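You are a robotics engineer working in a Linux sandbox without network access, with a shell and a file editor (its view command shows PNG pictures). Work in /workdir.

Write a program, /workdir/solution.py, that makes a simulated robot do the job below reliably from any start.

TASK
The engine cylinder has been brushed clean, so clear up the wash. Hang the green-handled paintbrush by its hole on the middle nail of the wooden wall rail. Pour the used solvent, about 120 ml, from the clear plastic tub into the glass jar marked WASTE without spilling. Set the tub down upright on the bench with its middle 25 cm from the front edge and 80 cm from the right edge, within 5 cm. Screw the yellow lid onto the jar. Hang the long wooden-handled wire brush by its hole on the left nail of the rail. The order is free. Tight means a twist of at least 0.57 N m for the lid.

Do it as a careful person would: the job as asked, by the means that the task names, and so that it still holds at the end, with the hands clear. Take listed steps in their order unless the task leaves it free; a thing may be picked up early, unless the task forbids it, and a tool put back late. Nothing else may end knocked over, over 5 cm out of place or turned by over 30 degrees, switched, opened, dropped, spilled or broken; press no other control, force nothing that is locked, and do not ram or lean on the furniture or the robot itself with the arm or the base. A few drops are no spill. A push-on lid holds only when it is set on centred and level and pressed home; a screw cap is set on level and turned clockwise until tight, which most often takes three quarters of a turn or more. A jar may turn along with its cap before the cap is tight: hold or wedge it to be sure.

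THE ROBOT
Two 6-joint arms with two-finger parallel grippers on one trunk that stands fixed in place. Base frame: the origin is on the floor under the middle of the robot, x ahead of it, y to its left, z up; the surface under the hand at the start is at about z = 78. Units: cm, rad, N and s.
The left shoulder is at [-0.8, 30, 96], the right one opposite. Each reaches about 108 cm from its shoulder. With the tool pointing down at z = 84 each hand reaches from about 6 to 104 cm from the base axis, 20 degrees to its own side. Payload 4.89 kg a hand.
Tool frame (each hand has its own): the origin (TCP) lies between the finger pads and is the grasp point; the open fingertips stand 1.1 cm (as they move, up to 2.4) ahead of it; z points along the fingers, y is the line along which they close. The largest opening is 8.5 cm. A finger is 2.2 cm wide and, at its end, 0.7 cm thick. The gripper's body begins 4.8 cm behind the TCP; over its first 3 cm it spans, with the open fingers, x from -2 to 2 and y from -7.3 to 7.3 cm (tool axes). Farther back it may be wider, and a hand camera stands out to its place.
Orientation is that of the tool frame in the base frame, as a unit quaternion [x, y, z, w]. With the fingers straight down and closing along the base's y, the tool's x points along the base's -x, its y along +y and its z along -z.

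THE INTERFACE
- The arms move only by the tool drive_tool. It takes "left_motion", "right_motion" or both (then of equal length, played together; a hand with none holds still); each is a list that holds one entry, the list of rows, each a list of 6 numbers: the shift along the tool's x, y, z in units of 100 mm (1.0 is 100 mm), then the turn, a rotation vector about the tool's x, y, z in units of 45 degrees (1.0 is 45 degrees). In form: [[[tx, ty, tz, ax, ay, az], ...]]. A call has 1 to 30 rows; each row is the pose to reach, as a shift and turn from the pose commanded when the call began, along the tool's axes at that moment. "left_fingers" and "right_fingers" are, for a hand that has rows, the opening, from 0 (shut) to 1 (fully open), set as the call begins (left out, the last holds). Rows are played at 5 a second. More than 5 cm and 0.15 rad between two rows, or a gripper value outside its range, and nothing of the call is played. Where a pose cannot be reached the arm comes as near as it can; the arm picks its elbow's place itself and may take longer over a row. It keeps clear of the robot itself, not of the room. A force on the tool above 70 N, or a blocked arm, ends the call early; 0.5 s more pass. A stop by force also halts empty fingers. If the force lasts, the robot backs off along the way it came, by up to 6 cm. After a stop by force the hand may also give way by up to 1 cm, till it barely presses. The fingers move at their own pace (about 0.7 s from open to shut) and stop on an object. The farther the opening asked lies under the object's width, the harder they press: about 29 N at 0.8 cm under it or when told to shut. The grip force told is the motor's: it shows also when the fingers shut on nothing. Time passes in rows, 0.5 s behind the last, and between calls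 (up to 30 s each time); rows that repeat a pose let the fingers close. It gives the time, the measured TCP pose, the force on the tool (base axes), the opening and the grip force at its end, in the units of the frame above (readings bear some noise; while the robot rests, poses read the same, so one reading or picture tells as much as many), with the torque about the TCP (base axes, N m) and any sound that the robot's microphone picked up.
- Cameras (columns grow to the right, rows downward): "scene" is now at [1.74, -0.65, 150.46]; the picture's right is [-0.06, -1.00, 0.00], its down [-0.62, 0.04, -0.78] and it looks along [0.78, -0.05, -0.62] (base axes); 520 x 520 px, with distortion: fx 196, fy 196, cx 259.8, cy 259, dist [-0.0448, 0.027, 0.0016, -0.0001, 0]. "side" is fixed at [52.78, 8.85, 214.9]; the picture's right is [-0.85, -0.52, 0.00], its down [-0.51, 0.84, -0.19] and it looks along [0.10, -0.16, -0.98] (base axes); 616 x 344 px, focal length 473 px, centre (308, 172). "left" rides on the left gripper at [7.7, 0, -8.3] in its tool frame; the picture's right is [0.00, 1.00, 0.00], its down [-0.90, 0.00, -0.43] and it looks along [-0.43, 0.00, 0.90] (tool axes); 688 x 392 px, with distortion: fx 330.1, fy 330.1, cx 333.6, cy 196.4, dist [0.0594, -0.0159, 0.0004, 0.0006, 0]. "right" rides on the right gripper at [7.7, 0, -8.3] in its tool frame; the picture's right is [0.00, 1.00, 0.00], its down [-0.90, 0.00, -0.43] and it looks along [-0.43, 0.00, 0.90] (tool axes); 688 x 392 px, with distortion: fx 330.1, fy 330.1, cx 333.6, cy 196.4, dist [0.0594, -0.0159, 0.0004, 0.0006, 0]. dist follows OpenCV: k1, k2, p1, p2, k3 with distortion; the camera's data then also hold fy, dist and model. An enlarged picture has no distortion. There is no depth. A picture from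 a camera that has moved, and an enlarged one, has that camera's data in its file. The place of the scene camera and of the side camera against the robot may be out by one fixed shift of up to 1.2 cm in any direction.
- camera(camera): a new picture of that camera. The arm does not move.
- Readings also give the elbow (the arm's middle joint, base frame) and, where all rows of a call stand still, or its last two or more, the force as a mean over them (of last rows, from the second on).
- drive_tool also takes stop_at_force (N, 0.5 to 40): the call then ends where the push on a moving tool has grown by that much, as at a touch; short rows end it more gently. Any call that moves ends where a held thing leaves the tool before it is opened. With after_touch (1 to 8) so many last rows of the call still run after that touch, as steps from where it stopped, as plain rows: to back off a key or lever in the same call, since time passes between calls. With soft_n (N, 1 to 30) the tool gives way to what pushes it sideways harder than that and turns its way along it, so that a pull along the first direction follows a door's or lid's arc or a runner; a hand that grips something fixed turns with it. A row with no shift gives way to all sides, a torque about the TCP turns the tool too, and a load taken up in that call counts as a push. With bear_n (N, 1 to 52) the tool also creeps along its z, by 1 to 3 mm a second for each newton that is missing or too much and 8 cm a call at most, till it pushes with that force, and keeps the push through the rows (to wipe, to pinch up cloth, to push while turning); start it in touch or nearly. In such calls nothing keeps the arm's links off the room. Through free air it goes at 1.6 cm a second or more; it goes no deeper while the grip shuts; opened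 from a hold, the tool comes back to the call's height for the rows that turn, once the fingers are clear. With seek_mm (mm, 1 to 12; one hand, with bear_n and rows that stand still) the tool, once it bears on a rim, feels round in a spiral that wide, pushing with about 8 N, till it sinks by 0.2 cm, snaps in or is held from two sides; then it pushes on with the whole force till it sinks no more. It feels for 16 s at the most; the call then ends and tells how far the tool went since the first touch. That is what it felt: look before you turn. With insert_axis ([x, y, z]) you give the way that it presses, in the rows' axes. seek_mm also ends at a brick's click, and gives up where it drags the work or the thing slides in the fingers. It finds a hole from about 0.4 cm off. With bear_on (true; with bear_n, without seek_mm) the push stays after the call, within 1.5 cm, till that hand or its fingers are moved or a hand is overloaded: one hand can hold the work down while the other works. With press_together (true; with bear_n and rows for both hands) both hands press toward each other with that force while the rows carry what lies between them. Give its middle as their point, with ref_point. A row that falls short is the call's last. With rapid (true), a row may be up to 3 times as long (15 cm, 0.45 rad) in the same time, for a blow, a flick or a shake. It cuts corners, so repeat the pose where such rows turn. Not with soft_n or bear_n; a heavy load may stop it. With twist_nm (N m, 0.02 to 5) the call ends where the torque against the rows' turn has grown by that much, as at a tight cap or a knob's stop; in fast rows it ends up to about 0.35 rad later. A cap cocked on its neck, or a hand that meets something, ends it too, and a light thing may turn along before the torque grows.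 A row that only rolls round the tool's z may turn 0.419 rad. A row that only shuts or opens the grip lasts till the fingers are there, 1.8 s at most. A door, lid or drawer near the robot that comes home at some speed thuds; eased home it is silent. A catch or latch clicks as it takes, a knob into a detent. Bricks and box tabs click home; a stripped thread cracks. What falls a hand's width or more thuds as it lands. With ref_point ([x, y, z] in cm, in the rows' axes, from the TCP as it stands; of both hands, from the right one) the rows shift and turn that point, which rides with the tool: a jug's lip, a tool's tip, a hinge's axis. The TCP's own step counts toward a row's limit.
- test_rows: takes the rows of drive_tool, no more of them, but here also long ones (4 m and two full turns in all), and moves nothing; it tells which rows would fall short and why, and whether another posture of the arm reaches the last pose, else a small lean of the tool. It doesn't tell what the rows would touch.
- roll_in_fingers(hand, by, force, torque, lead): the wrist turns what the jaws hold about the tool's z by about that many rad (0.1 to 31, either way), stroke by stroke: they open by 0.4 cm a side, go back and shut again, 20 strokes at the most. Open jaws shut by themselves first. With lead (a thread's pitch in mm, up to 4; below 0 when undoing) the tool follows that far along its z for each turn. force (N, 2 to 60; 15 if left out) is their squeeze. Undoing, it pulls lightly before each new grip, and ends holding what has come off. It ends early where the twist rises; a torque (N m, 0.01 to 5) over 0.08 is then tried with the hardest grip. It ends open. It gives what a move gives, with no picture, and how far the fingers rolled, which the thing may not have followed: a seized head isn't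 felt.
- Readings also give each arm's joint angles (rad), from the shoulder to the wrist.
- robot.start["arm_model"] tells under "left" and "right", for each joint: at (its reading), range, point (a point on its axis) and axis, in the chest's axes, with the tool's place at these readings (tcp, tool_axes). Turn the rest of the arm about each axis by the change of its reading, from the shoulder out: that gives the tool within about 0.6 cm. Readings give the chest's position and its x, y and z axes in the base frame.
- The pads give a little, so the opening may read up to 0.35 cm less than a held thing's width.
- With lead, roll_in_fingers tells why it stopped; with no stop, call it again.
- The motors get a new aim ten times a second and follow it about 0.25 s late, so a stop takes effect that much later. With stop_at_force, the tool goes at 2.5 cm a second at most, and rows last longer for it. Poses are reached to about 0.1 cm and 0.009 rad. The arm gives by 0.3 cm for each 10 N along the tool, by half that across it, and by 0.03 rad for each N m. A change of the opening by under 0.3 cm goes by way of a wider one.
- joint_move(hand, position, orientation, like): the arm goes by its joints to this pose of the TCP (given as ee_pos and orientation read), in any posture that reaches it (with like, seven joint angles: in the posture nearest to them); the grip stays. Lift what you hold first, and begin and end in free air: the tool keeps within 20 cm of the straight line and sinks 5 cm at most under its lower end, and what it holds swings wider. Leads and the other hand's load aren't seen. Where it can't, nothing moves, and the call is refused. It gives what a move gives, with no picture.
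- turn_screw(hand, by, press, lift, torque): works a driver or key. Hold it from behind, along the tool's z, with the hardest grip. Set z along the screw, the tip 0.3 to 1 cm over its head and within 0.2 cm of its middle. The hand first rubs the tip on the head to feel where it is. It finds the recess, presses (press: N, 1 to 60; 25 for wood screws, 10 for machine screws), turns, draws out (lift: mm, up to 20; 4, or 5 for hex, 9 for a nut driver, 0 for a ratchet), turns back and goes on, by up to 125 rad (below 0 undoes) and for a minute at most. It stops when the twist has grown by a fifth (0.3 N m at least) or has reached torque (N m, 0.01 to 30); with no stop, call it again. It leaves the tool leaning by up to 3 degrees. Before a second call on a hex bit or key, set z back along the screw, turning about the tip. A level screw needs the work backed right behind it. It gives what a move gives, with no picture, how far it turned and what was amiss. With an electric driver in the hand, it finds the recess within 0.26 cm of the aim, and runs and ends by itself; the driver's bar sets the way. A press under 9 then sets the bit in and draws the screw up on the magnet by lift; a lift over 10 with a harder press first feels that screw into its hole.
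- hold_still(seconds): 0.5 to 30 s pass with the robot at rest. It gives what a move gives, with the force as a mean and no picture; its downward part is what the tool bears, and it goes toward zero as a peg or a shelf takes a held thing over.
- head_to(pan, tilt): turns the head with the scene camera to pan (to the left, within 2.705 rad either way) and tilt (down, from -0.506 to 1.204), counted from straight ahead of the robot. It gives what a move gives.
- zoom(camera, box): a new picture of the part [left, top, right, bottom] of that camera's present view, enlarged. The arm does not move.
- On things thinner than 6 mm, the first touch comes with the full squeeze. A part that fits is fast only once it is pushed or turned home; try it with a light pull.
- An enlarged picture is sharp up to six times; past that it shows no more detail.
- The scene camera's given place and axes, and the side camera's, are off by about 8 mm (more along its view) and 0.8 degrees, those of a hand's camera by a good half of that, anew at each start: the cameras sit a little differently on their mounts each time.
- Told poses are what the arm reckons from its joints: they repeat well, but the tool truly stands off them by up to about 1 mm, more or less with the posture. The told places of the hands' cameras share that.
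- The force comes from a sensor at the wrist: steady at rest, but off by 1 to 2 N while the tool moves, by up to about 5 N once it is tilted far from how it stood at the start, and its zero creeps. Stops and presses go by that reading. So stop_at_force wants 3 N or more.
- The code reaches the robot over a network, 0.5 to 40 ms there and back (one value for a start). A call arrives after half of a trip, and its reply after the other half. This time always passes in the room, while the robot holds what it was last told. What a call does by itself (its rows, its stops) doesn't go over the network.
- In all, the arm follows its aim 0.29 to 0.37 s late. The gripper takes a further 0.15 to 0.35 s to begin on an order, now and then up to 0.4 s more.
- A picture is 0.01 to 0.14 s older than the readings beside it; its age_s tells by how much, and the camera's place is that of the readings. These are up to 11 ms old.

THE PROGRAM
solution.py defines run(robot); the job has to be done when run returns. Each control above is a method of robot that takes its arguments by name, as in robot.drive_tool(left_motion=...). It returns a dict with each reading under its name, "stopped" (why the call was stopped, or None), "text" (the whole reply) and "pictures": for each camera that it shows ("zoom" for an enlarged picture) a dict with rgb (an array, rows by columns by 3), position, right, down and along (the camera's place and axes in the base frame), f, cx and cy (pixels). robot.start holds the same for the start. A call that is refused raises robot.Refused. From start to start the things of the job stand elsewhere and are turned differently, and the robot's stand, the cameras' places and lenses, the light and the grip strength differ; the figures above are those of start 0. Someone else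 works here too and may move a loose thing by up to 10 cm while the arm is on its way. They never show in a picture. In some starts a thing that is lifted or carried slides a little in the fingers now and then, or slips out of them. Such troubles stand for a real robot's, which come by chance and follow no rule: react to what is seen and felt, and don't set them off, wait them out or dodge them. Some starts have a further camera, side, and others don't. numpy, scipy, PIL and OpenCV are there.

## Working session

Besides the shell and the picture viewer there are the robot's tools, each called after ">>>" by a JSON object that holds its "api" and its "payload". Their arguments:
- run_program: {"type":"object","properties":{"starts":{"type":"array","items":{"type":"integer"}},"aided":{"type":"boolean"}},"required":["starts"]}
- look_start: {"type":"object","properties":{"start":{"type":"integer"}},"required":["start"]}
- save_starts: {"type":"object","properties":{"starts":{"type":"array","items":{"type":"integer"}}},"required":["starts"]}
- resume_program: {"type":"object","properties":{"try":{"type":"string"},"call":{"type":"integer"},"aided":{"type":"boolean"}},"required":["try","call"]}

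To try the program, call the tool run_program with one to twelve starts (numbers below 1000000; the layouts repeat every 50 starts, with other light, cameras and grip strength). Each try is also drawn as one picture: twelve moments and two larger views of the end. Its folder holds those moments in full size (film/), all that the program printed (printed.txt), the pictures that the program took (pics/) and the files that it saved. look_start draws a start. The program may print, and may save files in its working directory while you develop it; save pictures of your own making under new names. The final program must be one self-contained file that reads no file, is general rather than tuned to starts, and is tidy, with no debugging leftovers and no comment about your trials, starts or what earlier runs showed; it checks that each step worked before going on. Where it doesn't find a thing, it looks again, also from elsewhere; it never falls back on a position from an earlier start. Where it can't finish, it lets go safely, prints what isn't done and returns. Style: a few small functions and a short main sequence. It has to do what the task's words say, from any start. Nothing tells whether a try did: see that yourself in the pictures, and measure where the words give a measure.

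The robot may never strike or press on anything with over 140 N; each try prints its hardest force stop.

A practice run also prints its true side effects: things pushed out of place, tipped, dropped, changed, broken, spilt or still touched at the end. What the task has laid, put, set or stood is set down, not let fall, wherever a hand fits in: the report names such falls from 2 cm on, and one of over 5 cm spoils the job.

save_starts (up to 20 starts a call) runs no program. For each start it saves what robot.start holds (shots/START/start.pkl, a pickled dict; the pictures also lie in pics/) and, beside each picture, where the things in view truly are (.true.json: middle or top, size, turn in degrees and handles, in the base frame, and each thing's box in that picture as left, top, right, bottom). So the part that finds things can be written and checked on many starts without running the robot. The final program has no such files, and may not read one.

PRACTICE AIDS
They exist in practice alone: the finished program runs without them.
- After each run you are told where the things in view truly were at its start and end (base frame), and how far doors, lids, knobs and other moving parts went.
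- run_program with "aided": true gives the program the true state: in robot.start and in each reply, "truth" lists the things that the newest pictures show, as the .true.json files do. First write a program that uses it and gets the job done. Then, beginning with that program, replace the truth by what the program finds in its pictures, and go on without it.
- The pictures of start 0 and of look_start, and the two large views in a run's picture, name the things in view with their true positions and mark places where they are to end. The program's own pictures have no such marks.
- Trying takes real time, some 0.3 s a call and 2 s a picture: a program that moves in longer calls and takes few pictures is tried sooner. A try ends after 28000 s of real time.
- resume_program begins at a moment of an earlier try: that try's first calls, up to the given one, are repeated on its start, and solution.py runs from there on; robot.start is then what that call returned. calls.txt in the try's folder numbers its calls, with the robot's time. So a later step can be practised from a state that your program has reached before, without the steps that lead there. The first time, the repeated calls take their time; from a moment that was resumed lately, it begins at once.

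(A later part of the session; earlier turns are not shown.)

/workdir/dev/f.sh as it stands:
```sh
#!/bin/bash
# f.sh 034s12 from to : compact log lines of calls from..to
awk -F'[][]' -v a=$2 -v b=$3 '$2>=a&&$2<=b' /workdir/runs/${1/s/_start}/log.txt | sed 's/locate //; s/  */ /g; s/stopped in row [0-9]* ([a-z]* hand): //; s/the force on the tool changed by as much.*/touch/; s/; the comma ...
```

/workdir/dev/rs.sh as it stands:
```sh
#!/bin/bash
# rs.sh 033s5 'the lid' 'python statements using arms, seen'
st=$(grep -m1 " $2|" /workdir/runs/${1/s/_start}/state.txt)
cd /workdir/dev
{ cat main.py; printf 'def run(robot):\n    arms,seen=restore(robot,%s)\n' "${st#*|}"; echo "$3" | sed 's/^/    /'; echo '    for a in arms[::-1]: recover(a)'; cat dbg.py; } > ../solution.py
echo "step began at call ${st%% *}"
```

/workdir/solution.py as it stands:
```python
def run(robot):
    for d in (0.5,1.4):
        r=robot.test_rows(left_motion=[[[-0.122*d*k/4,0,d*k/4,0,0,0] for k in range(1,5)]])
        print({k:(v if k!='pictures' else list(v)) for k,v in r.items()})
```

```bash
cd /workdir/dev; for x in 048s174:124 048s177:128 048s180:123 048s184:125 048s185:121 045s163:128 045s173:138 048s177:182 048s177:206; do echo == $x; n=${x#*:}; ./f.sh ${x%:*} $((n-4)) $n 120; done; for d in ../runs/049_*; do echo $d; grep -B3 'PRINT Trouble' $d/log.txt | cut -c1-130; done
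```

```text
== 048s174:124
[120] . l 17 [61.32 20.12 80.9] F [-0.7 1.2 0.7] gap 4.51 0.10
[121] . l 1 [61.31 20.12 80.89] F [-0.6 1.1 0.7] gap 4.51 0.00
[122] . l 4 [61.31 20.13 80.9] F [-0.5 1.0 1.4] gap 2.00 41.70
[123] . l 9 [61.31 20.11 83.91] F [0.0 0.4 -1.5] gap 2.00 41.80
[124] . l 13 [61.28 20.16 103.69] F [-0.8 0.3 -0.1] gap 0.00 34.30 !! LEFT
[124] ! the wire brush:  (LEFT
== 048s177:128
[124] . l 4 [64.22 0.04 80.93] F [-1.1 0.2 0.8] gap 2.00 40.80
[125] . l 9 [64.19 0.05 83.94] F [-0.7 0.7 -0.7] gap 2.03 40.70
[126] . l 13 [64.19 0.04 104.04] F [-0.9 0.9 -0.1] gap 2.03 41.70
[127] . l 19 [60.04 23.97 104.0] F [0.2 -0.2 -0.9] gap 2.03 40.70
[128] . l 23 [62.3 21.78 108.13] F [0.3 1.2 0.8] gap 0.00 32.50 !! heard: thud thud LEFT
[128] ! the wire brush:  (LEFT
== 048s180:123
[119] . l 17 [53.86 19.28 80.89] F [0.1 0.1 1.5] gap 4.51 0.10
[120] . l 1 [53.87 19.28 80.9] F [-0.1 -0.1 1.2] gap 4.51 0.00
[121] . l 4 [53.87 19.28 80.9] F [0.2 -0.3 0.9] gap 2.00 41.50
[122] . l 9 [53.86 19.29 83.89] F [0.7 -0.1 -1.4] gap 2.00 42.10
[123] . l 13 [53.86 19.33 94.22] F [0.4 -0.6 0.1] gap 0.00 33.30 !! LEFT
[123] ! the wire brush:  (LEFT
== 048s184:125
[121] . l 17 [74.88 33.5 80.93] F [-0.7 -1.0 1.0] gap 4.53 0.00
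[122] . l 1 [74.88 33.5 80.93] F [-0.5 -1.1 1.1] gap 4.53 0.00
[123] . l 4 [74.88 33.5 80.93] F [-0.7 -0.8 1.2] gap 2.00 39.40
[124] . l 9 [74.87 33.48 83.86] F [-0.9 -0.9 -1.1] gap 2.00 38.30
[125] . l 13 [74.9 33.5 98.4] F [-1.0 -1.5 0.5] gap 0.00 23.00 !! LEFT
[125] ! the wire brush:  (LEFT
== 048s185:121
[117] . l 7 [55.72 42.09 87.88] F [-0.5 -0.4 0.5] gap 4.51 0.00
[118] . l 17 [55.76 42.12 80.85] F [0.1 -0.4 0.7] gap 4.51 0.10
[119] . l 1 [55.77 42.12 80.86] F [-0.2 -0.3 0.5] gap 4.51 0.00
[120] . l 4 [55.76 42.12 80.86] F [-0.4 0.0 0.6] gap 1.99 27.90
[121] . l 9 [55.75 42.13 83.96] F [0.1 -0.6 0.6] gap 0.00 20.90 !! LEFT
[121] ! the wire brush:  (LEFT
== 045s163:128
[124] . l 7 [61.74 20.64 88.65] F [-0.2 1.0 0.4] gap 4.51 0.00
[125] . l 17 [61.78 20.62 81.65] F [-0.3 1.2 0.4] gap 4.51 0.00
[126] . l 1 [61.78 20.62 81.65] F [-0.3 1.2 0.3] gap 4.51 0.10
[127] . l 4 [61.78 20.62 81.65] F [-0.2 1.4 0.7] gap 2.04 24.20
[128] . l 9 [61.76 20.61 84.67] F [-0.3 1.0 -0.7] gap 0.00 19.70 !! LEFT
[128] ! the wire brush:  (LEFT
== 045s173:138
[134] . l 8 [91.94 13.7 125.23] F [3.8 -4.6 -0.1] gap 2.00 41.50
[135] # sight 0.64 1.05
[136] . l 7 [91.67 7.91 123.76] F [4.3 -3.7 -0.6] gap 2.00 41.80
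[137] # sight 0.70 1.05
[138] . l 7 [94.65 10.82 123.9] F [3.8 -4.4 0.3] gap 0.00 33.70 !! heard: thud LEFT
[138] ! the wire brush:  (LEFT
== 048s177:182
[178] . l 1 [42.88 22.34 80.9] F [-0.6 0.7 0.4] gap 4.51 0.10
[179] . l 4 [42.88 22.34 80.91] F [-0.7 0.7 0.9] gap 2.00 40.60
[180] . l 9 [42.87 22.34 83.92] F [-0.4 0.3 -1.1] gap 2.00 41.70
[181] . l 13 [42.91 22.41 104.08] F [-0.5 0.3 -1.9] gap 2.00 40.80
[182] . l 30 [49.23 23.05 103.96] F [-0.3 0.5 0.5] gap 0.00 32.90 !! heard: thud thud LEFT
[182] ! the wire brush:  (LEFT
== 048s177:206
[202] . l 1 [34.25 20.92 81.45] F [0.3 0.1 0.7] gap 4.51 0.20
[203] . l 4 [34.24 20.92 81.44] F [-0.5 0.6 0.6] gap 1.41 40.50
[204] . l 9 [34.27 20.93 84.44] F [-0.3 0.6 -1.0] gap 1.41 41.00
[205] . l 12 [34.26 21.0 104.04] F [-0.4 0.1 -0.8] gap 1.41 40.70
[206] . l 30 [40.67 15.52 104.1] F [0.5 -0.4 0.1] gap 0.00 29.70 !! heard: thud LEFT
[206] ! the wire brush:  (LEFT
../runs/049_start173
[124]   . l 9 t 289.90 [39.04, 18.17, 83.87] F [0.4, 0.6, -1.0] Mz -0.01 gap 2.03 42.30
[125] ~ wire brush [30.4, 5.2, 79.4] -14.00 83
[125]   . l 13 t 293.40 [39.1, 18.22, 104.01] F [0.0, 0.8, -0.2] Mz 0.01 gap 0.00 33.80 !! stopped in row 13 (left hand): the held
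[125] PRINT Trouble with the wire brush: the left arm did not get through (stopped in row 13 (left hand): the held thing left the 
../runs/049_start174
[122] ~ wire brush [49.8, 23.1, 80.0] 179.00 0
[122]   . l 7 t 296.60 [62.41, 20.02, 87.91] F [-0.8, 0.9, 0.0] Mz -0.01 gap 4.51 0.10
[123]   . l 17 t 300.50 [62.39, 20.04, 81.84] F [-0.9, -0.2, 1.8] Mz 0.01 gap 4.51 0.70 !! stopped in row 17 (left hand): the forc
[123] PRINT Trouble with the wire brush: the fingers met something on their way down
../runs/049_start177
[123]   . l 13 t 303.80 [64.09, -1.06, 103.99] F [-0.8, 0.1, -0.9] Mz 0.03 gap 2.03 40.60
[124] ~ wire brush [69.4, 18.4, 79.4] 160.00 83
[124]   . l 19 t 308.20 [60.03, 23.98, 103.96] F [-0.5, 0.6, 0.5] Mz 0.00 gap 0.00 32.60 !! heard: thud stopped in row 19 (left ha
[124] PRINT Trouble with the wire brush: the left arm did not get through (stopped in row 19 (left hand): the held thing left the 
../runs/049_start180
../runs/049_start184
[125]   . l 9 t 297.90 [75.94, 33.15, 83.9] F [-0.8, -1.5, -1.3] Mz -0.01 gap 2.05 38.90
[126] ~ wire brush [72.3, 35.0, 80.0] 165.00 0
[126]   . l 13 t 300.50 [75.96, 33.16, 99.78] F [-0.7, -1.0, 0.4] Mz -0.01 gap 0.00 22.90 !! stopped in row 11 (left hand): the he
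[126] PRINT Trouble with the wire brush: the left arm did not get through (stopped in row 11 (left hand): the held thing left the 
../runs/049_start185
```

```bash
cd /workdir/dev; ./rs.sh 048s177 'the wire brush' "[recover(a) for a in arms]; attempt('the wire brush',hang,arms,seen,WIRE_BRUSH)"
```

```text
step began at call 102
```

>>> {"api": "resume_program", "payload": {"try": "048_start177", "call": 227}}

```text
start 177: the program ran to its end; ended at 1027 s after 154 calls; force stops 0; side effects: none; picture: runs/051_start177/film.png
truly, at the start (base frame, cm): pale bristled brush middle [79.3, -22.4, 84.1], turned 54.0 degrees; middle nail top [99.5, -2.0, 130.4], turned -90.0 degrees; wash tub middle [84.7, -22.8, 80.7], turned -144.0 degrees; waste jar middle [54.7, -31.3, 84.9], turned -81.0 degrees; wash bench top [62.2, 0.0, 78.0], turned -90.0 degrees; wire brush middle [64.1, 4.9, 80.0], turned 89.0 degrees; left nail top [99.5, 9.0, 130.4], turned -90.0 degrees
truly, at the end (base frame, cm): pale bristled brush middle [99.5, -2.0, 122.8], turned -179.0 degrees; middle nail top [99.5, -2.0, 130.4], turned -90.0 degrees; wash tub middle [84.7, -22.8, 80.7], turned -144.0 degrees; waste jar middle [54.7, -31.3, 84.9], turned -81.0 degrees; wash bench top [62.2, 0.0, 78.0], turned -90.0 degrees; wire brush middle [98.7, 9.1, 117.9], turned 23.0 degrees; left nail top [99.5, 9.0, 130.4], turned -90.0 degrees; vice jaw middle [21.9, -69.0, 85.0], slid to 0.0 (shut 0.0, open 8.0)
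truly, parts that move: vice jaw slides from 0 (shut) to 80 (open) mm: 0 at the start, 0 to 0 on the way, 0 at the end; parts scale tare button slides from 0 (shut) to 2 (open) mm: -0 at the start, -0 to -0 on the way, -0 at the end; top spares chest drawer slides from 0 (shut) to 315 (open) mm: 0 at the start, 0 to 0 on the way, 0 at the end; second spares chest drawer slides from 0 (shut) to 315 (open) mm: 0 at the start, 0 to 0 on the way, 0 at the end
Trouble with the wire brush: the left arm did not get through (stopped in row 9 (left hand): the held thing left the tool; the commanded pose is now t
Trouble with the wire brush: it lay awkwardly and had to be laid out first
Trouble with the wire brush: the left arm did not get through (stopped in row 30 (left hand): the held thing left the tool; the commanded pose is now 
Trouble with the wire brush: it slipped out of the fingers
```

```bash
cd /workdir/dev; ./f.sh 051s177 0 154 130 | grep -v -E 'sight|hangs' | grep -v 'gap 8.5' | cut -c1-120
```

```text
[6] STEP the wire brush
[16] wire brush 13 c 0.25 NONE [71.21 3.87 79. ] err 0.18 0.25 0.11
[19] wire brush 45 c 0.34 NONE [ 82.6 -16.46 79. ] err 0.23 0.34 0.22
[22] wire brush 45 c 0.55 ok [37.29 37.74 79. ] err 0.40 0.55 0.34
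[25] wire brush 13 c 0.80 ok [29.39 33.61 79. ] err 0.53 0.80 0.47
[29] wire brush 13 c 0.85 ok [29.07 33.55 79. ] err 0.64 0.85 0.45
[33] wire brush 13 c 0.79 ok [29.19 33.46 79. ] err 0.48 0.79 0.45
[35] . l 8 [27.86 32.72 87.64] F [-0.9 -0.1 0.5] gap 4.51 0.10
[36] . l 17 [28.04 32.66 80.67] F [-0.9 0.0 0.0] gap 4.51 0.00
[37] . l 1 [28.04 32.66 80.67] F [-1.1 0.0 -0.4] gap 4.51 0.00
[38] . l 4 [28.04 32.66 80.68] F [-1.1 0.6 -0.3] gap 2.03 40.90
[39] . l 9 [28.04 32.66 83.61] F [-1.0 0.3 -0.3] gap 0.00 33.00 !! LEFT
[39] ! the wire brush:  (LEFT
[41] . l 4 [28.04 32.66 83.61] F [-0.9 0.2 -1.2] gap 0.00 33.00
[42] . l 13 [27.99 32.59 103.99] F [-1.0 0.2 -0.5] gap 0.00 32.70
[43] . l 18 [41.94 57.87 122.09] F [-0.1 0.2 0.2] gap 0.00 32.50
[44] . l 29 [79.17 9.03 129.63] F [2.0 0.1 3.4] gap 0.00 32.60
[46] . l 8 [80.44 5.95 137.58] F [2.1 0.5 3.0] gap 0.00 33.40
[48] . l 7 [80.37 11.93 137.63] F [2.2 0.6 3.6] gap 0.00 32.80
[50] . l 29 [41.84 57.94 122.01] F [-0.3 0.8 0.2] gap 0.00 33.00
[54] wire brush 13 c 0.85 ok [29.11 33.24 79. ] err 0.67 0.85 0.43
[58] wire brush 13 c 0.78 ok [29.19 33.14 79. ] err 0.46 0.78 0.43
[60] . l 8 [28.0 32.41 87.59] F [-0.6 0.6 -0.5] gap 4.51 0.10
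[61] . l 17 [28.02 32.4 80.62] F [-0.5 0.5 0.3] gap 4.51 0.00
[62] . l 1 [28.02 32.4 80.62] F [-0.9 0.4 -0.1] gap 4.51 0.00
[63] . l 4 [28.02 32.41 80.65] F [-0.6 0.4 -0.1] gap 2.00 40.90
[64] . l 9 [27.99 32.4 83.58] F [-0.7 -0.8 -2.0] gap 2.00 41.20
[65] . l 13 [27.96 32.31 104.04] F [-1.2 0.5 -2.0] gap 2.00 41.30
[66] . l 20 [48.22 0.13 103.95] F [-0.5 0.2 -1.9] gap 2.00 40.70
[67] . l 8 [48.23 0.25 92.13] F [-0.8 -0.5 -1.6] gap 2.00 40.20
[68] . l 16 [48.22 0.22 85.1] F [-0.5 -0.2 -1.4] gap 2.00 40.80
[69] . l 30 [48.29 0.2 80.71] F [-0.5 0.1 0.2] gap 2.00 40.60
[70] . l 8 [48.3 0.2 80.72] F [-1.3 0.0 0.0] gap 2.00 40.90 !! touch
[71] . l 4 [48.31 0.2 80.72] F [-0.4 -0.3 -0.8] gap 4.51 0.00
[72] . l 17 [50.0 0.18 85.41] F [-0.8 -0.2 -0.4] gap 4.51 0.00
[73] . l 12 [49.95 0.18 103.95] F [-0.4 -0.8 -1.2] gap 4.51 0.20
[73] ! the wire brush: it lay awkwardly and had to be laid out first
[75] . l 29 [41.82 57.92 122.08] F [0.0 -0.1 0.0] gap 4.48 0.00
[76] . l 29 [79.1 9.0 129.65] F [2.3 0.7 3.2] gap 4.48 0.00
[78] . l 8 [80.46 5.97 137.53] F [1.9 0.5 3.1] gap 4.48 0.00
[80] . l 7 [80.49 11.96 137.59] F [1.4 0.2 3.3] gap 4.48 0.10
[82] . l 29 [41.99 57.98 122.06] F [-0.3 0.0 0.5] gap 4.51 0.10
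[85] wire brush 13 c 0.81 ok [49.62 0.12 79. ] err 0.53 0.81 0.39
[87] wire brush 13 c 0.80 ok [49.69 0.12 79. ] err 0.53 0.80 0.40
[88] . l 7 [45.47 0.09 104.04] F [-0.1 0.2 0.2] gap 8.48 0.00
[89] . l 7 [45.35 0.1 94.75] F [0.0 0.3 -0.5] gap 8.48 0.00
[90] wire brush 13 c 0.81 ok [49.75 0.12 79. ] err 0.52 0.81 0.42
[92] . l 7 [45.5 0.12 87.76] F [-1.4 0.7 0.6] gap 4.48 0.00
[93] . l 17 [45.5 0.12 80.73] F [-0.4 0.6 0.0] gap 4.48 0.10
[94] . l 1 [45.5 0.12 80.75] F [-0.4 0.5 0.1] gap 4.48 0.10
[95] . l 4 [45.5 0.12 80.75] F [-0.1 -0.1 0.5] gap 2.03 40.90
[96] . l 9 [45.44 0.13 83.74] F [-0.2 0.6 -1.3] gap 2.03 41.40
[97] . l 13 [45.45 0.11 104.05] F [-0.5 0.3 -1.6] gap 2.03 40.90
[98] . l 30 [58.37 21.46 104.15] F [-0.8 0.5 -0.2] gap 0.00 32.90 !! heard: thud LEFT
[98] ! the wire brush:  (LEFT
[100] . l 4 [58.36 21.46 104.15] F [-0.2 0.7 0.1] gap 0.00 32.80
[101] . l 30 [44.01 53.39 119.65] F [0.0 0.7 0.1] gap 0.00 33.20
[102] . l 12 [41.98 58.05 121.95] F [-0.6 0.6 0.1] gap 0.00 33.10
[103] . l 29 [79.04 9.0 129.76] F [1.8 0.8 3.7] gap 0.00 33.10
[105] . l 8 [80.42 5.96 137.6] F [1.8 1.0 3.5] gap 0.00 32.90
[107] . l 7 [80.45 11.95 137.65] F [2.4 0.6 3.1] gap 0.00 33.30
[109] . l 29 [42.01 58.01 121.9] F [0.1 0.6 0.0] gap 0.00 32.20
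[112] wire brush 13 c 0.51 NONE [60.85 9. 79. ] err 0.42 0.51 0.36
[115] wire brush 45 c 0.75 ok [57. 20.46 79. ] err 0.60 0.75 0.49
[118] wire brush 13 c 0.85 ok [56.95 20.53 79. ] err 0.65 0.85 0.43
[122] wire brush 13 c 0.81 ok [57.07 20.57 79. ] err 0.50 0.81 0.41
[124] . l 7 [58.54 16.55 87.67] F [-0.4 0.8 0.4] gap 4.51 0.10
[125] . l 17 [58.51 16.56 80.7] F [-1.1 0.5 0.9] gap 4.51 0.10
[126] . l 1 [58.52 16.56 80.71] F [-0.8 0.7 0.7] gap 4.51 0.00
[127] . l 4 [58.52 16.56 80.71] F [-0.7 0.7 0.6] gap 2.03 40.50
[128] . l 9 [58.55 16.51 83.66] F [-0.4 1.1 -1.1] gap 2.03 40.60
[129] . l 13 [58.58 16.53 104.02] F [-0.7 0.2 -0.7] gap 2.03 40.40
[130] . l 13 [60.0 23.98 103.96] F [-0.6 -0.1 -1.0] gap 2.03 40.20
[131] . l 24 [70.96 11.06 127.71] F [2.0 0.4 2.2] gap 2.03 41.10
[132] . l 9 [81.36 10.91 124.79] F [1.9 0.6 1.8] gap 2.03 40.90
[133] . l 30 [93.37 11.04 123.81] F [1.8 -0.4 2.1] gap 2.03 40.90
[134] . l 3 [93.94 10.98 123.83] F [1.9 -1.3 2.4] gap 2.03 40.90
[135] . l 10 [84.76 11.01 131.28] F [2.0 0.1 2.6] gap 2.03 40.50
[137] . l 8 [89.52 13.79 125.56] F [2.1 -0.2 2.5] gap 2.03 41.10
[139] . l 7 [89.25 7.96 124.02] F [1.4 0.0 1.9] gap 2.03 41.20
[141] . l 7 [92.47 10.86 124.29] F [2.2 -0.4 2.3] gap 2.03 40.70
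[143] . l 11 [94.38 10.93 123.91] F [1.8 0.1 2.3] gap 2.03 40.60
[144] . l 14 [95.81 10.91 123.74] F [2.1 0.2 3.6] gap 0.00 32.90 !! LEFT
[144] ! the wire brush: it slipped out of the fingers
[146] . l 18 [80.89 11.0 123.76] F [2.6 -0.3 3.6] gap 0.00 32.40
[147] . l 4 [80.9 10.99 123.75] F [2.7 0.1 3.7] gap 0.00 32.50
[148] . l 30 [49.52 49.28 122.15] F [0.0 -0.1 0.7] gap 0.00 32.90
[149] . l 15 [42.25 58.16 121.74] F [-0.1 0.0 0.2] gap 0.00 32.70
[150] . l 29 [78.92 8.91 129.97] F [1.7 0.9 3.2] gap 0.00 32.50
[152] . l 29 [42.18 58.05 121.8] F [-0.2 0.4 0.1] gap 0.00 32.60
[153] . l 5 [41.96 58.06 121.97] F [-0.1 0.7 0.1] gap 0.00 32.10
[154] cpu 41.26
```

```bash
cd /workdir/dev; for r in 042 045 048; do for d in ../runs/${r}_start*; do f=$(awk '/STEP the wire/{p=1} p&&/gap (1\.9|2\.0)/{print $NF; exit}' $d/log.txt); echo -n "${d##*start}:$f:"; grep -E 'left the tool' $d/log.txt | grep -v PRINT | wc -l | tr '\n' ' '; done; echo; done; grep -l 'left the tool' ../runs/0[23]*/log.txt ../runs/04[01]*/log.txt | while read f; do echo $f $(grep 'PRINT Trouble.*left the tool' $f | awk '{print $6}' | sort | uniq -c); done
```

```text
150:34.90:1 151:20.40:1 152:20.70:1 154:37.00:2 155:23.00:2 156:43.70:1 157:44.10:1 158:22.60:1 159:43.70:1 160:32.80:1 161:25.20:3 164:29.90:1 
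153:34.20:4 162:33.80:2 163:24.20:2 165:24.10:1 166:43.70:1 167:30.50:1 168:30.70:4 169:24.80:1 170:34.30:1 171:19.90:1 172:34.90:1 173:41.10:2 
174:41.70:2 175:19.50:1 176:35.30:1 177:40.80:5 178:36.80:2 179:37.70:1 180:41.50:2 181:26.60:1 182:31.70:1 183:19.70:1 184:39.40:3 185:27.90:2 
../runs/024_start12/log.txt 1 wire
../runs/024_start15/log.txt
../runs/024_start22/log.txt 1 lid:
../runs/024_start3/log.txt
../runs/024_start31/log.txt
../runs/024_start35/log.txt
../runs/024_start4/log.txt
../runs/024_start7/log.txt
../runs/025_start12/log.txt
../runs/027_start12/log.txt
../runs/029_start22/log.txt
../runs/032_start12/log.txt
../runs/033_start52/log.txt
../runs/033_start62/log.txt
../runs/033_start63/log.txt
../runs/033_start65/log.txt 1 tub: 1 wire
../runs/033_start70/log.txt
../runs/033_start72/log.txt 1 lid:
../runs/033_start78/log.txt
../runs/033_start86/log.txt 1 lid: 2 wire
../runs/033_start87/log.txt 1 wire
../runs/033_start91/log.txt
../runs/033_start94/log.txt
../runs/033_start99/log.txt 1 lid: 1 wire
../runs/034_start12/log.txt 1 wire
../runs/034_start62/log.txt
../runs/034_start65/log.txt 1 tub:
../runs/034_start86/log.txt 2 wire
../runs/034_start87/log.txt
../runs/034_start99/log.txt
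../runs/036_start62/log.txt 2 the
../runs/037_start52/log.txt 5 lid: 1 the
../runs/039_start52/log.txt 1 lid:
../runs/041_start103/log.txt
../runs/041_start113/log.txt
../runs/041_start115/log.txt
../runs/041_start12/log.txt
../runs/041_start122/log.txt
../runs/041_start128/log.txt
../runs/041_start141/log.txt
../runs/041_start144/log.txt
../runs/041_start86/log.txt
../runs/041_start99/log.txt 3 paintbrush:
```

```bash
cd /workdir/dev; cp main.py main_v6.py; cat main.py dbg.py > ../solution.py
```

```text
(no output)
```

>>> {"api": "run_program", "payload": {"starts": [186,187,188,189,190,191,192,193,194,195,196,199]}}

```text
start 186: the program ran to its end; ended at 691 s after 318 calls; force stops 0; side effects: none; picture: runs/052_start186/film.png
truly, at the start (base frame, cm): pale bristled brush middle [79.3, -27.4, 84.1], turned 54.0 degrees; middle nail top [99.5, -7.0, 130.4], turned -90.0 degrees; wash tub middle [84.7, -27.8, 80.7], turned -144.0 degrees; waste jar middle [55.0, -25.0, 84.9], turned -135.0 degrees; wash bench top [62.2, -5.0, 78.0], turned -90.0 degrees; wire brush middle [36.4, 20.8, 80.0], turned -26.0 degrees; left nail top [99.5, 4.0, 130.4], turned -90.0 degrees
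truly, at the end (base frame, cm): pale bristled brush middle [99.5, -7.0, 122.8], turned 175.0 degrees; middle nail top [99.5, -7.0, 130.4], turned -90.0 degrees; wash tub middle [47.1, -4.9, 80.7], turned 180.0 degrees; waste jar middle [54.9, -25.0, 84.9], turned -141.0 degrees; wash bench top [62.2, -5.0, 78.0], turned -90.0 degrees; wire brush middle [100.1, 4.0, 117.7], turned -178.0 degrees; left nail top [99.5, 4.0, 130.4], turned -90.0 degrees; vice jaw middle [21.9, -74.0, 85.0], slid to 0.0 (shut 0.0, open 8.0)
truly, parts that move: parts scale tare button slides from 0 (shut) to 2 (open) mm: -0 at the start, -0 to -0 on the way, -0 at the end; vice jaw slides from 0 (shut) to 80 (open) mm: 0 at the start, 0 to 0 on the way, 0 at the end; top spares chest drawer slides from 0 (shut) to 315 (open) mm: 0 at the start, 0 to 0 on the way, 0 at the end; second spares chest drawer slides from 0 (shut) to 315 (open) mm: 0 at the start, 0 to 0 on the way, 0 at the end
Trouble with the tub: the right arm did not get through (stopped in row 9 (right hand): the held thing left the tool; the commanded pose is now the me
The wash is cleared up.

start 187: the program ran to its end; ended at 601 s after 271 calls; force stops 0; side effects: none; picture: runs/052_start187/film.png
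truly, at the start (base frame, cm): pale bristled brush middle [79.3, -22.4, 84.1], turned 54.0 degrees; middle nail top [99.5, -2.0, 130.4], turned -90.0 degrees; wash tub middle [84.7, -22.8, 80.7], turned -144.0 degrees; waste jar middle [54.9, -24.7, 84.9], turned 49.0 degrees; wash bench top [62.3, 0.0, 78.0], turned -90.0 degrees; wire brush middle [50.8, 28.4, 80.0], turned 155.0 degrees; left nail top [99.5, 9.0, 130.4], turned -90.0 degrees
truly, at the end (base frame, cm): pale bristled brush middle [99.7, -1.9, 122.8], turned 164.0 degrees; middle nail top [99.5, -2.0, 130.4], turned -90.0 degrees; wash tub middle [46.9, 0.4, 80.7], turned -180.0 degrees; waste jar middle [55.0, -24.7, 84.9], turned 41.0 degrees; wash bench top [62.3, 0.0, 78.0], turned -90.0 degrees; wire brush middle [100.0, 9.0, 117.7], turned -178.0 degrees; left nail top [99.5, 9.0, 130.4], turned -90.0 degrees; vice jaw middle [22.0, -69.0, 85.0], slid to 0.0 (shut 0.0, open 8.0)
truly, parts that move: parts scale tare button slides from 0 (shut) to 2 (open) mm: -0 at the start, -0 to -0 on the way, -0 at the end; vice jaw slides from 0 (shut) to 80 (open) mm: 0 at the start, 0 to 0 on the way, 0 at the end; top spares chest drawer slides from 0 (shut) to 315 (open) mm: 0 at the start, 0 to 0 on the way, 0 at the end
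The wash is cleared up.

start 188: the program ran to its end; ended at 687 s after 315 calls; force stops 0; side effects: none; picture: runs/052_start188/film.png
truly, at the start (base frame, cm): pale bristled brush middle [79.3, -22.4, 84.1], turned 54.0 degrees; middle nail top [99.5, -2.0, 130.4], turned -90.0 degrees; wash tub middle [84.7, -22.8, 80.7], turned -144.0 degrees; waste jar middle [60.1, -32.8, 84.9], turned -27.0 degrees; wash bench top [62.2, 0.0, 78.0], turned -90.0 degrees; wire brush middle [54.0, 30.4, 80.0], turned 15.0 degrees; left nail top [99.5, 9.0, 130.4], turned -90.0 degrees
truly, at the end (base frame, cm): pale bristled brush middle [99.6, -2.1, 122.8], turned -165.0 degrees; middle nail top [99.5, -2.0, 130.4], turned -90.0 degrees; wash tub middle [47.0, -0.6, 80.7], turned 179.0 degrees; waste jar middle [59.9, -32.8, 84.9], turned -26.0 degrees; wash bench top [62.2, 0.0, 78.0], turned -90.0 degrees; wire brush middle [100.0, 9.0, 117.7], turned -177.0 degrees; left nail top [99.5, 9.0, 130.4], turned -90.0 degrees; lid middle [59.9, -32.8, 91.4], turned 2.0 degrees; vice jaw middle [21.9, -69.0, 85.0], slid to 0.0 (shut 0.0, open 8.0)
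truly, parts that move: parts scale tare button slides from 0 (shut) to 2 (open) mm: -0 at the start, -0 to -0 on the way, -0 at the end; vice jaw slides from 0 (shut) to 80 (open) mm: 0 at the start, 0 to 0 on the way, 0 at the end; top spares chest drawer slides from 0 (shut) to 315 (open) mm: 0 at the start, 0 to 0 on the way, 0 at the end
Trouble with the wire brush: the left arm did not get through (stopped in row 8 (left hand): the held thing left the tool; the commanded pose is now t
The wash is cleared up.

start 189: the program ran to its end; ended at 727 s after 324 calls; force stops 0; side effects: none; picture: runs/052_start189/film.png
truly, at the start (base frame, cm): pale bristled brush middle [79.3, -17.4, 84.1], turned 54.0 degrees; middle nail top [99.5, 3.0, 130.4], turned -90.0 degrees; wash tub middle [84.7, -17.8, 80.7], turned -144.0 degrees; waste jar middle [63.4, -33.4, 84.9], turned 81.0 degrees; wash bench top [62.3, 5.0, 78.0], turned -90.0 degrees; wire brush middle [51.5, 30.7, 80.0], turned 95.0 degrees; left nail top [99.5, 14.0, 130.4], turned -90.0 degrees
truly, at the end (base frame, cm): pale bristled brush middle [99.7, 2.9, 122.7], turned -173.0 degrees; middle nail top [99.5, 3.0, 130.4], turned -90.0 degrees; wash tub middle [47.1, 5.2, 80.7], turned 180.0 degrees; waste jar middle [63.7, -33.5, 84.9], turned 72.0 degrees; wash bench top [62.3, 5.0, 78.0], turned -90.0 degrees; wire brush middle [100.1, 14.0, 117.7], turned -179.0 degrees; left nail top [99.5, 14.0, 130.4], turned -90.0 degrees; vice jaw middle [21.9, -64.0, 85.0], slid to 0.0 (shut 0.0, open 8.0); lid middle [63.7, -33.5, 91.4], turned -16.0 degrees
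truly, parts that move: parts scale tare button slides from 0 (shut) to 2 (open) mm: -0 at the start, -0 to -0 on the way, -0 at the end; vice jaw slides from 0 (shut) to 80 (open) mm: 0 at the start, 0 to 0 on the way, 0 at the end
The wash is cleared up.

start 190: the program ran to its end; ended at 689 s after 308 calls; force stops 0; side effects: none; picture: runs/052_start190/film.png
truly, at the start (base frame, cm): pale bristled brush middle [79.3, -27.4, 84.1], turned 54.0 degrees; middle nail top [99.5, -7.0, 130.4], turned -90.0 degrees; wash tub middle [84.7, -27.8, 80.7], turned -144.0 degrees; waste jar middle [59.2, -43.7, 84.9], turned 146.0 degrees; wash bench top [62.3, -5.0, 78.0], turned -90.0 degrees; wire brush middle [65.0, 4.0, 80.0], turned 98.0 degrees; left nail top [99.5, 4.0, 130.4], turned -90.0 degrees
truly, at the end (base frame, cm): pale bristled brush middle [99.5, -6.9, 122.8], turned 175.0 degrees; middle nail top [99.5, -7.0, 130.4], turned -90.0 degrees; wash tub middle [47.3, -4.8, 80.7], turned 180.0 degrees; waste jar middle [59.1, -43.8, 84.9], turned 139.0 degrees; wash bench top [62.3, -5.0, 78.0], turned -90.0 degrees; wire brush middle [99.9, 3.9, 117.7], turned 177.0 degrees; left nail top [99.5, 4.0, 130.4], turned -90.0 degrees; lid middle [59.1, -43.8, 91.4], turned -8.0 degrees; vice jaw middle [22.0, -74.0, 85.0], slid to 0.0 (shut 0.0, open 8.0)
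truly, parts that move: parts scale tare button slides from 0 (shut) to 2 (open) mm: -0 at the start, -0 to -0 on the way, -0 at the end; vice jaw slides from 0 (shut) to 80 (open) mm: 0 at the start, 0 to 0 on the way, 0 at the end
Trouble with the tub: the tub has slid too far in the fingers
The wash is cleared up.

start 191: the program ran to its end; ended at 617 s after 278 calls; force stops 0; side effects: none; picture: runs/052_start191/film.png
truly, at the start (base frame, cm): pale bristled brush middle [84.3, -27.4, 84.1], turned 54.0 degrees; middle nail top [104.5, -7.0, 130.4], turned -90.0 degrees; wash tub middle [89.7, -27.8, 80.7], turned -144.0 degrees; waste jar middle [52.6, -46.9, 84.9], turned -30.0 degrees; wash bench top [67.2, -5.0, 78.0], turned -90.0 degrees; wire brush middle [68.6, 24.3, 80.0], turned -83.0 degrees; left nail top [104.5, 4.0, 130.4], turned -90.0 degrees
truly, at the end (base frame, cm): pale bristled brush middle [104.3, -7.1, 122.8], turned -172.0 degrees; middle nail top [104.5, -7.0, 130.4], turned -90.0 degrees; wash tub middle [51.6, -4.9, 80.7], turned 180.0 degrees; waste jar middle [52.8, -47.1, 84.9], turned -42.0 degrees; wash bench top [67.2, -5.0, 78.0], turned -90.0 degrees; wire brush middle [105.7, 4.2, 117.6], turned -176.0 degrees; left nail top [104.5, 4.0, 130.4], turned -90.0 degrees; lid middle [52.8, -47.1, 91.4], turned -23.0 degrees; vice jaw middle [26.9, -74.0, 85.0], slid to 0.0 (shut 0.0, open 8.0)
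truly, parts that move: parts scale tare button slides from 0 (shut) to 2 (open) mm: -0 at the start, -0 to -0 on the way, -0 at the end; vice jaw slides from 0 (shut) to 80 (open) mm: 0 at the start, 0 to 0 on the way, 0 at the end; vice screw bar turns from 0 (shut) to 200 (open) degrees: 0 at the start, 0 to 0 on the way, 0 at the end
The wash is cleared up.

start 192: the program ran to its end; ended at 708 s after 308 calls; force stops 0; side effects: none; picture: runs/052_start192/film.png
truly, at the start (base frame, cm): pale bristled brush middle [79.3, -22.4, 84.1], turned 54.0 degrees; middle nail top [99.5, -2.0, 130.4], turned -90.0 degrees; wash tub middle [84.7, -22.8, 80.7], turned -144.0 degrees; waste jar middle [64.1, -40.1, 84.9], turned 75.0 degrees; wash bench top [62.3, 0.0, 78.0], turned -90.0 degrees; wire brush middle [49.1, 32.6, 80.0], turned -105.0 degrees; left nail top [99.5, 9.0, 130.4], turned -90.0 degrees
truly, at the end (base frame, cm): pale bristled brush middle [99.5, -1.9, 122.8], turned 168.0 degrees; middle nail top [99.5, -2.0, 130.4], turned -90.0 degrees; wash tub middle [46.8, 0.2, 80.7], turned -180.0 degrees; waste jar middle [64.6, -40.3, 84.9], turned 54.0 degrees; wash bench top [62.3, 0.0, 78.0], turned -90.0 degrees; wire brush middle [100.2, 9.0, 117.7], turned -177.0 degrees; left nail top [99.5, 9.0, 130.4], turned -90.0 degrees; lid middle [64.6, -40.3, 91.4], turned -26.0 degrees; vice jaw middle [22.0, -69.0, 85.0], slid to 0.0 (shut 0.0, open 8.0)
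truly, parts that move: parts scale tare button slides from 0 (shut) to 2 (open) mm: -0 at the start, -0 to -0 on the way, -0 at the end; vice jaw slides from 0 (shut) to 80 (open) mm: 0 at the start, 0 to 0 on the way, 0 at the end; top spares chest drawer slides from 0 (shut) to 315 (open) mm: 0 at the start, 0 to 0 on the way, 0 at the end
Trouble with the wire brush: the grip missed
The wash is cleared up.

start 193: the program ran to its end; ended at 639 s after 290 calls; force stops 0; side effects: none; picture: runs/052_start193/film.png
truly, at the start (base frame, cm): pale bristled brush middle [79.3, -22.4, 84.1], turned 54.0 degrees; middle nail top [99.5, -2.0, 130.4], turned -90.0 degrees; wash tub middle [84.7, -22.8, 80.7], turned -144.0 degrees; waste jar middle [56.0, -28.1, 84.9], turned -123.0 degrees; wash bench top [62.2, 0.0, 78.0], turned -90.0 degrees; wire brush middle [39.0, 23.5, 80.0], turned -137.0 degrees; left nail top [99.5, 9.0, 130.4], turned -90.0 degrees
truly, at the end (base frame, cm): pale bristled brush middle [99.6, -2.1, 122.8], turned -174.0 degrees; middle nail top [99.5, -2.0, 130.4], turned -90.0 degrees; wash tub middle [46.5, 0.1, 80.7], turned -180.0 degrees; waste jar middle [56.0, -28.0, 84.9], turned -128.0 degrees; wash bench top [62.2, 0.0, 78.0], turned -90.0 degrees; wire brush middle [100.1, 9.0, 117.7], turned -177.0 degrees; left nail top [99.5, 9.0, 130.4], turned -90.0 degrees; vice jaw middle [21.9, -69.0, 85.0], slid to 0.0 (shut 0.0, open 8.0); lid middle [56.0, -28.0, 91.4], turned 2.0 degrees
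truly, parts that move: parts scale tare button slides from 0 (shut) to 2 (open) mm: -0 at the start, -0 to -0 on the way, -0 at the end; vice jaw slides from 0 (shut) to 80 (open) mm: 0 at the start, 0 to 0 on the way, 0 at the end; top spares chest drawer slides from 0 (shut) to 315 (open) mm: 0 at the start, 0 to 0 on the way, 0 at the end; second spares chest drawer slides from 0 (shut) to 315 (open) mm: 0 at the start, 0 to 0 on the way, 0 at the end
The wash is cleared up.

start 194: the program ran to its end; ended at 742 s after 339 calls; force stops 0; side effects: none; picture: runs/052_start194/film.png
truly, at the start (base frame, cm): pale bristled brush middle [84.3, -22.4, 84.1], turned 54.0 degrees; middle nail top [104.5, -2.0, 130.4], turned -90.0 degrees; wash tub middle [89.7, -22.8, 80.7], turned -144.0 degrees; waste jar middle [59.7, -26.4, 84.9], turned -84.0 degrees; wash bench top [67.2, 0.0, 78.0], turned -90.0 degrees; wire brush middle [52.1, 27.4, 80.0], turned -92.0 degrees; left nail top [104.5, 9.0, 130.4], turned -90.0 degrees
truly, at the end (base frame, cm): pale bristled brush middle [104.7, -2.1, 122.7], turned -170.0 degrees; middle nail top [104.5, -2.0, 130.4], turned -90.0 degrees; wash tub middle [52.0, 0.6, 80.7], turned 180.0 degrees; waste jar middle [59.6, -26.5, 84.9], turned -81.0 degrees; wash bench top [67.2, 0.0, 78.0], turned -90.0 degrees; wire brush middle [105.0, 9.0, 117.7], turned -177.0 degrees; left nail top [104.5, 9.0, 130.4], turned -90.0 degrees; vice jaw middle [26.9, -69.0, 85.0], slid to 0.0 (shut 0.0, open 8.0)
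truly, parts that move: parts scale tare button slides from 0 (shut) to 2 (open) mm: -0 at the start, -0 to -0 on the way, -0 at the end; vice jaw slides from 0 (shut) to 80 (open) mm: 0 at the start, 0 to 0 on the way, 0 at the end; top spares chest drawer slides from 0 (shut) to 315 (open) mm: 0 at the start, 0 to 0 on the way, 0 at the end
The wash is cleared up.

start 195: the program ran to its end; ended at 975 s after 437 calls; force stops 0; side effects: none; picture: runs/052_start195/film.png
truly, at the start (base frame, cm): pale bristled brush middle [79.3, -17.4, 84.1], turned 54.0 degrees; middle nail top [99.5, 3.0, 130.4], turned -90.0 degrees; wash tub middle [84.7, -17.8, 80.7], turned -144.0 degrees; waste jar middle [64.1, -33.5, 84.9], turned -65.0 degrees; wash bench top [62.3, 5.0, 78.0], turned -90.0 degrees; wire brush middle [49.2, 26.6, 80.0], turned -125.0 degrees; left nail top [99.5, 14.0, 130.4], turned -90.0 degrees
truly, at the end (base frame, cm): pale bristled brush middle [99.6, 3.0, 122.8], turned -166.0 degrees; middle nail top [99.5, 3.0, 130.4], turned -90.0 degrees; wash tub middle [46.9, 5.2, 80.7], turned 180.0 degrees; waste jar middle [66.2, -30.8, 84.9], turned -107.0 degrees; wash bench top [62.3, 5.0, 78.0], turned -90.0 degrees; wire brush middle [100.2, 14.0, 117.7], turned -179.0 degrees; left nail top [99.5, 14.0, 130.4], turned -90.0 degrees; vice jaw middle [21.9, -64.0, 85.0], slid to 0.0 (shut 0.0, open 8.0)
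truly, parts that move: parts scale tare button slides from 0 (shut) to 2 (open) mm: -0 at the start, -0 to -0 on the way, -0 at the end; vice jaw slides from 0 (shut) to 80 (open) mm: 0 at the start, 0 to 0 on the way, 0 at the end; top spares chest drawer slides from 0 (shut) to 315 (open) mm: 0 at the start, 0 to 0 on the way, 0 at the end; vice screw bar turns from 0 (shut) to 200 (open) degrees: 0 at the start, 0 to 0 on the way, 0 at the end
Trouble with the lid: the right arm did not get through (stopped in row 13 (right hand): the held thing left the tool; the commanded pose is now the m
Trouble with the lid: the lid took a twist of only 0.45 N m
The wash is cleared up.

start 196: the program ran to its end; ended at 638 s after 301 calls; force stops 0; side effects: none; picture: runs/052_start196/film.png
truly, at the start (base frame, cm): pale bristled brush middle [79.3, -27.4, 84.1], turned 54.0 degrees; middle nail top [99.5, -7.0, 130.4], turned -90.0 degrees; wash tub middle [84.7, -27.8, 80.7], turned -144.0 degrees; waste jar middle [63.3, -38.3, 84.9], turned -80.0 degrees; wash bench top [62.3, -5.0, 78.0], turned -90.0 degrees; wire brush middle [39.1, 19.0, 80.0], turned -111.0 degrees; left nail top [99.5, 4.0, 130.4], turned -90.0 degrees
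truly, at the end (base frame, cm): pale bristled brush middle [99.3, -7.1, 122.8], turned -169.0 degrees; middle nail top [99.5, -7.0, 130.4], turned -90.0 degrees; wash tub middle [46.8, -4.9, 80.7], turned 180.0 degrees; waste jar middle [63.4, -38.7, 84.9], turned -100.0 degrees; wash bench top [62.3, -5.0, 78.0], turned -90.0 degrees; wire brush middle [100.1, 4.0, 117.7], turned -179.0 degrees; left nail top [99.5, 4.0, 130.4], turned -90.0 degrees; lid middle [63.4, -38.7, 91.4], turned -15.0 degrees; vice jaw middle [22.0, -74.0, 85.0], slid to 0.0 (shut 0.0, open 8.0)
truly, parts that move: parts scale tare button slides from 0 (shut) to 2 (open) mm: -0 at the start, -0 to -0 on the way, -0 at the end; vice jaw slides from 0 (shut) to 80 (open) mm: 0 at the start, 0 to 0 on the way, 0 at the end; top spares chest drawer slides from 0 (shut) to 315 (open) mm: 0 at the start, 0 to 0 on the way, 0 at the end; second spares chest drawer slides from 0 (shut) to 315 (open) mm: 0 at the start, 0 to 0 on the way, 0 at the end
The wash is cleared up.

start 199: the program ran to its end; ended at 667 s after 299 calls; force stops 0; side effects: none; picture: runs/052_start199/film.png
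truly, at the start (base frame, cm): pale bristled brush middle [84.3, -17.4, 84.1], turned 54.0 degrees; middle nail top [104.5, 3.0, 130.4], turned -90.0 degrees; wash tub middle [89.7, -17.8, 80.7], turned -144.0 degrees; waste jar middle [57.3, -36.6, 84.9], turned -12.0 degrees; wash bench top [67.3, 5.0, 78.0], turned -90.0 degrees; wire brush middle [51.0, 26.9, 80.0], turned -155.0 degrees; left nail top [104.5, 14.0, 130.4], turned -90.0 degrees
truly, at the end (base frame, cm): pale bristled brush middle [104.9, 2.9, 122.7], turned -173.0 degrees; middle nail top [104.5, 3.0, 130.4], turned -90.0 degrees; wash tub middle [51.8, 5.2, 80.7], turned -180.0 degrees; waste jar middle [57.5, -36.5, 84.9], turned -23.0 degrees; wash bench top [67.3, 5.0, 78.0], turned -90.0 degrees; wire brush middle [105.0, 14.0, 117.7], turned -179.0 degrees; left nail top [104.5, 14.0, 130.4], turned -90.0 degrees; lid middle [57.5, -36.5, 91.4], turned -23.0 degrees; vice jaw middle [26.9, -64.0, 85.0], slid to 0.0 (shut 0.0, open 8.0)
truly, parts that move: vice jaw slides from 0 (shut) to 80 (open) mm: 0 at the start, 0 to 0 on the way, 0 at the end; parts scale tare button slides from 0 (shut) to 2 (open) mm: -0 at the start, -0 to -0 on the way, -0 at the end; top spares chest drawer slides from 0 (shut) to 315 (open) mm: 0 at the start, 0 to 0 on the way, 0 at the end; vice screw bar turns from 0 (shut) to 200 (open) degrees: 0 at the start, 0 to 0 on the way, 0 at the end
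The wash is cleared up.
```

```bash
cd /workdir/dev; for d in ../runs/052_*; do echo -n "${d##*start} "; grep '# tighten' $d/log.txt | sed 's/.*tighten //' | cut -c1-100; done; grep -n -E 'PRINT|tighten|locate (jar|lid)' ../runs/052_start195/log.txt | tail -32 | cut -c1-130
```

```text
186 4.96 [0.01 0.48 0.57 0.6  0.61 0.6  0.62 0.64 0.7  0.65 0.71 0.68 0.69 0.73]
187 4.68 [0.07 0.08 0.08 0.09 0.08 0.09 0.43 0.26 0.5  0.49 0.47 0.71 0.76 0.79]
188 4.68 [0.07 0.06 0.08 0.08 0.08 0.09 0.37 0.41 0.49 0.58 0.66 0.73 0.69 0.83]
189 4.72 [0.07 0.1  0.08 0.03 0.08 0.33 0.53 0.58 0.62 0.64 0.62 0.59 0.54 0.43]
0.20 [0.2  0.52 0.42 0.27 0.73 0.81]
190 4.64 [0.08 0.09 0.09 0.09 0.09 0.06 0.08 0.4  0.48 0.57 0.63 0.65 0.74 0.79]
191 4.76 [0.1  0.1  0.1  0.08 0.34 0.46 0.54 0.64 0.69 0.72 0.73 0.69 0.75 0.84]
192 4.92 [0.32 0.45 0.52 0.54 0.61 0.62 0.65 0.69 0.74 0.74 0.74 0.72 0.72 0.74]
193 4.76 [0.1  0.1  0.09 0.09 0.43 0.48 0.58 0.64 0.7  0.7  0.64 0.38 0.19 0.8 ]
194 4.72 [0.07 0.09 0.07 0.08 0.11 0.4  0.45 0.5  0.61 0.55 0.56 0.58 0.63 0.58]
0.28 [0.2  0.14 0.73 0.44 0.5  0.62 0.59 0.63]
195 0.64 [0.   0.04 0.24 0.42 0.37 0.35 0.37 0.45 0.39]
0.72 [0.12 0.09 0.1  0.1  0.11 0.12 0.1  0.1  0.1  0.12 0.09 0.1  0.09 0.09]
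4.16 [0.1  0.1  0.1  0.18 0.36 0.28 0.53 0.52 0.64 0.64 0.67 0.64 0.67 0.65]
0.12 [0.2  0.17 0.75 0.8 ]
196 4.96 [0.35 0.43 0.32 0.49 0.55 0.48 0.65 0.65 0.73 0.69 0.69 0.68 0.71 0.73]
199 4.84 [0.08 0.08 0.35 0.46 0.47 0.64 0.63 0.68 0.74 0.73 0.68 0.72 0.73 0.69]
6:[7] locate lid 45 c 0.78 ok [ 41.69 -20.56  79.4 ] err 
9:[10] locate lid 13 c 0.71 ok [ 41.94 -20.56  79.4 ] err 
19:[25] locate jar 45 c 0.75 ok [ 63.88 -33.56  90.4 ] err 
22:[28] locate jar 13 c 0.80 ok [ 63.94 -33.56  90.4 ] err 
27:[33] locate lid 13 c 0.89 ok [ 41.19 -19.06  79.4 ] err 
29:[35] locate lid 13 c 0.86 ok [ 41.19 -19.06  79.4 ] err 
164:[160] locate jar 13 c 0.79 ok [ 63.94 -33.56  90.4 ] err 
182:[178] locate jar 13 c 0.79 ok [ 64.   -33.62  90.4 ] err 
185:[181] locate jar 13 c 0.52 ok [ 63.94 -33.56  90.4 ] err 
207:[203] locate jar 13 c 0.80 ok [ 63.94 -33.56  90.4 ] err 
210:[206] locate lid 13 c 0.89 ok [ 41.88 -20.06  79.4 ] err 
212:[208] locate lid 13 c 0.89 ok [ 41.94 -20.06  79.4 ] err 
220:[215] PRINT Trouble with the lid: the right arm did not get through (stopped in row 13 (right hand): the held thing left the t
226:[221] locate jar 13 c 0.80 ok [ 63.94 -33.5   90.4 ] err 
229:[224] locate lid 13 c 0.47 NONE [ 31.94 -21.31  79.4 ] err 
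233:[228] locate lid 45 c 0.89 ok [ 31.38 -21.5   79.4 ] err 
236:[231] locate lid 13 c 0.91 ok [ 31.25 -21.5   79.4 ] err 
246:[241] locate jar 13 c 0.81 ok [ 64.06 -33.5   90.4 ] err 
258:[253] locate lid on the jar 13 c 0.77 ok [ 64.06 -32.76  92.4 ] err 
296:[290] # tighten 0.64 [0.   0.04 0.24 0.42 0.37 0.35 0.37 0.45 0.39]
300:[294] locate lid on the jar 13 c 0.81 ok [ 65.44 -30.82  92.4 ] err 
303:[297] locate lid on the jar 13 c 0.83 ok [ 65.5  -30.88  92.4 ] err 
350:[343] # tighten 0.72 [0.12 0.09 0.1  0.1  0.11 0.12 0.1  0.1  0.1  0.12 0.09 0.1  0.09 0.09]
351:[343] PRINT Trouble with the lid: the lid took a twist of only 0.45 N m
359:[351] locate lid on the jar 13 c 0.84 ok [ 65.69 -31.01  92.4 ] err 
361:[353] locate lid on the jar 13 c 0.85 ok [ 65.69 -31.07  92.4 ] err 
406:[397] # tighten 4.16 [0.1  0.1  0.1  0.18 0.36 0.28 0.53 0.52 0.64 0.64 0.67 0.64 0.67 0.65]
410:[401] locate lid on the jar 13 c 0.88 ok [ 65.94 -30.95  92.4 ] err 
441:[431] # tighten 0.12 [0.2  0.17 0.75 0.8 ]
448:[437] PRINT The wash is cleared up.
```

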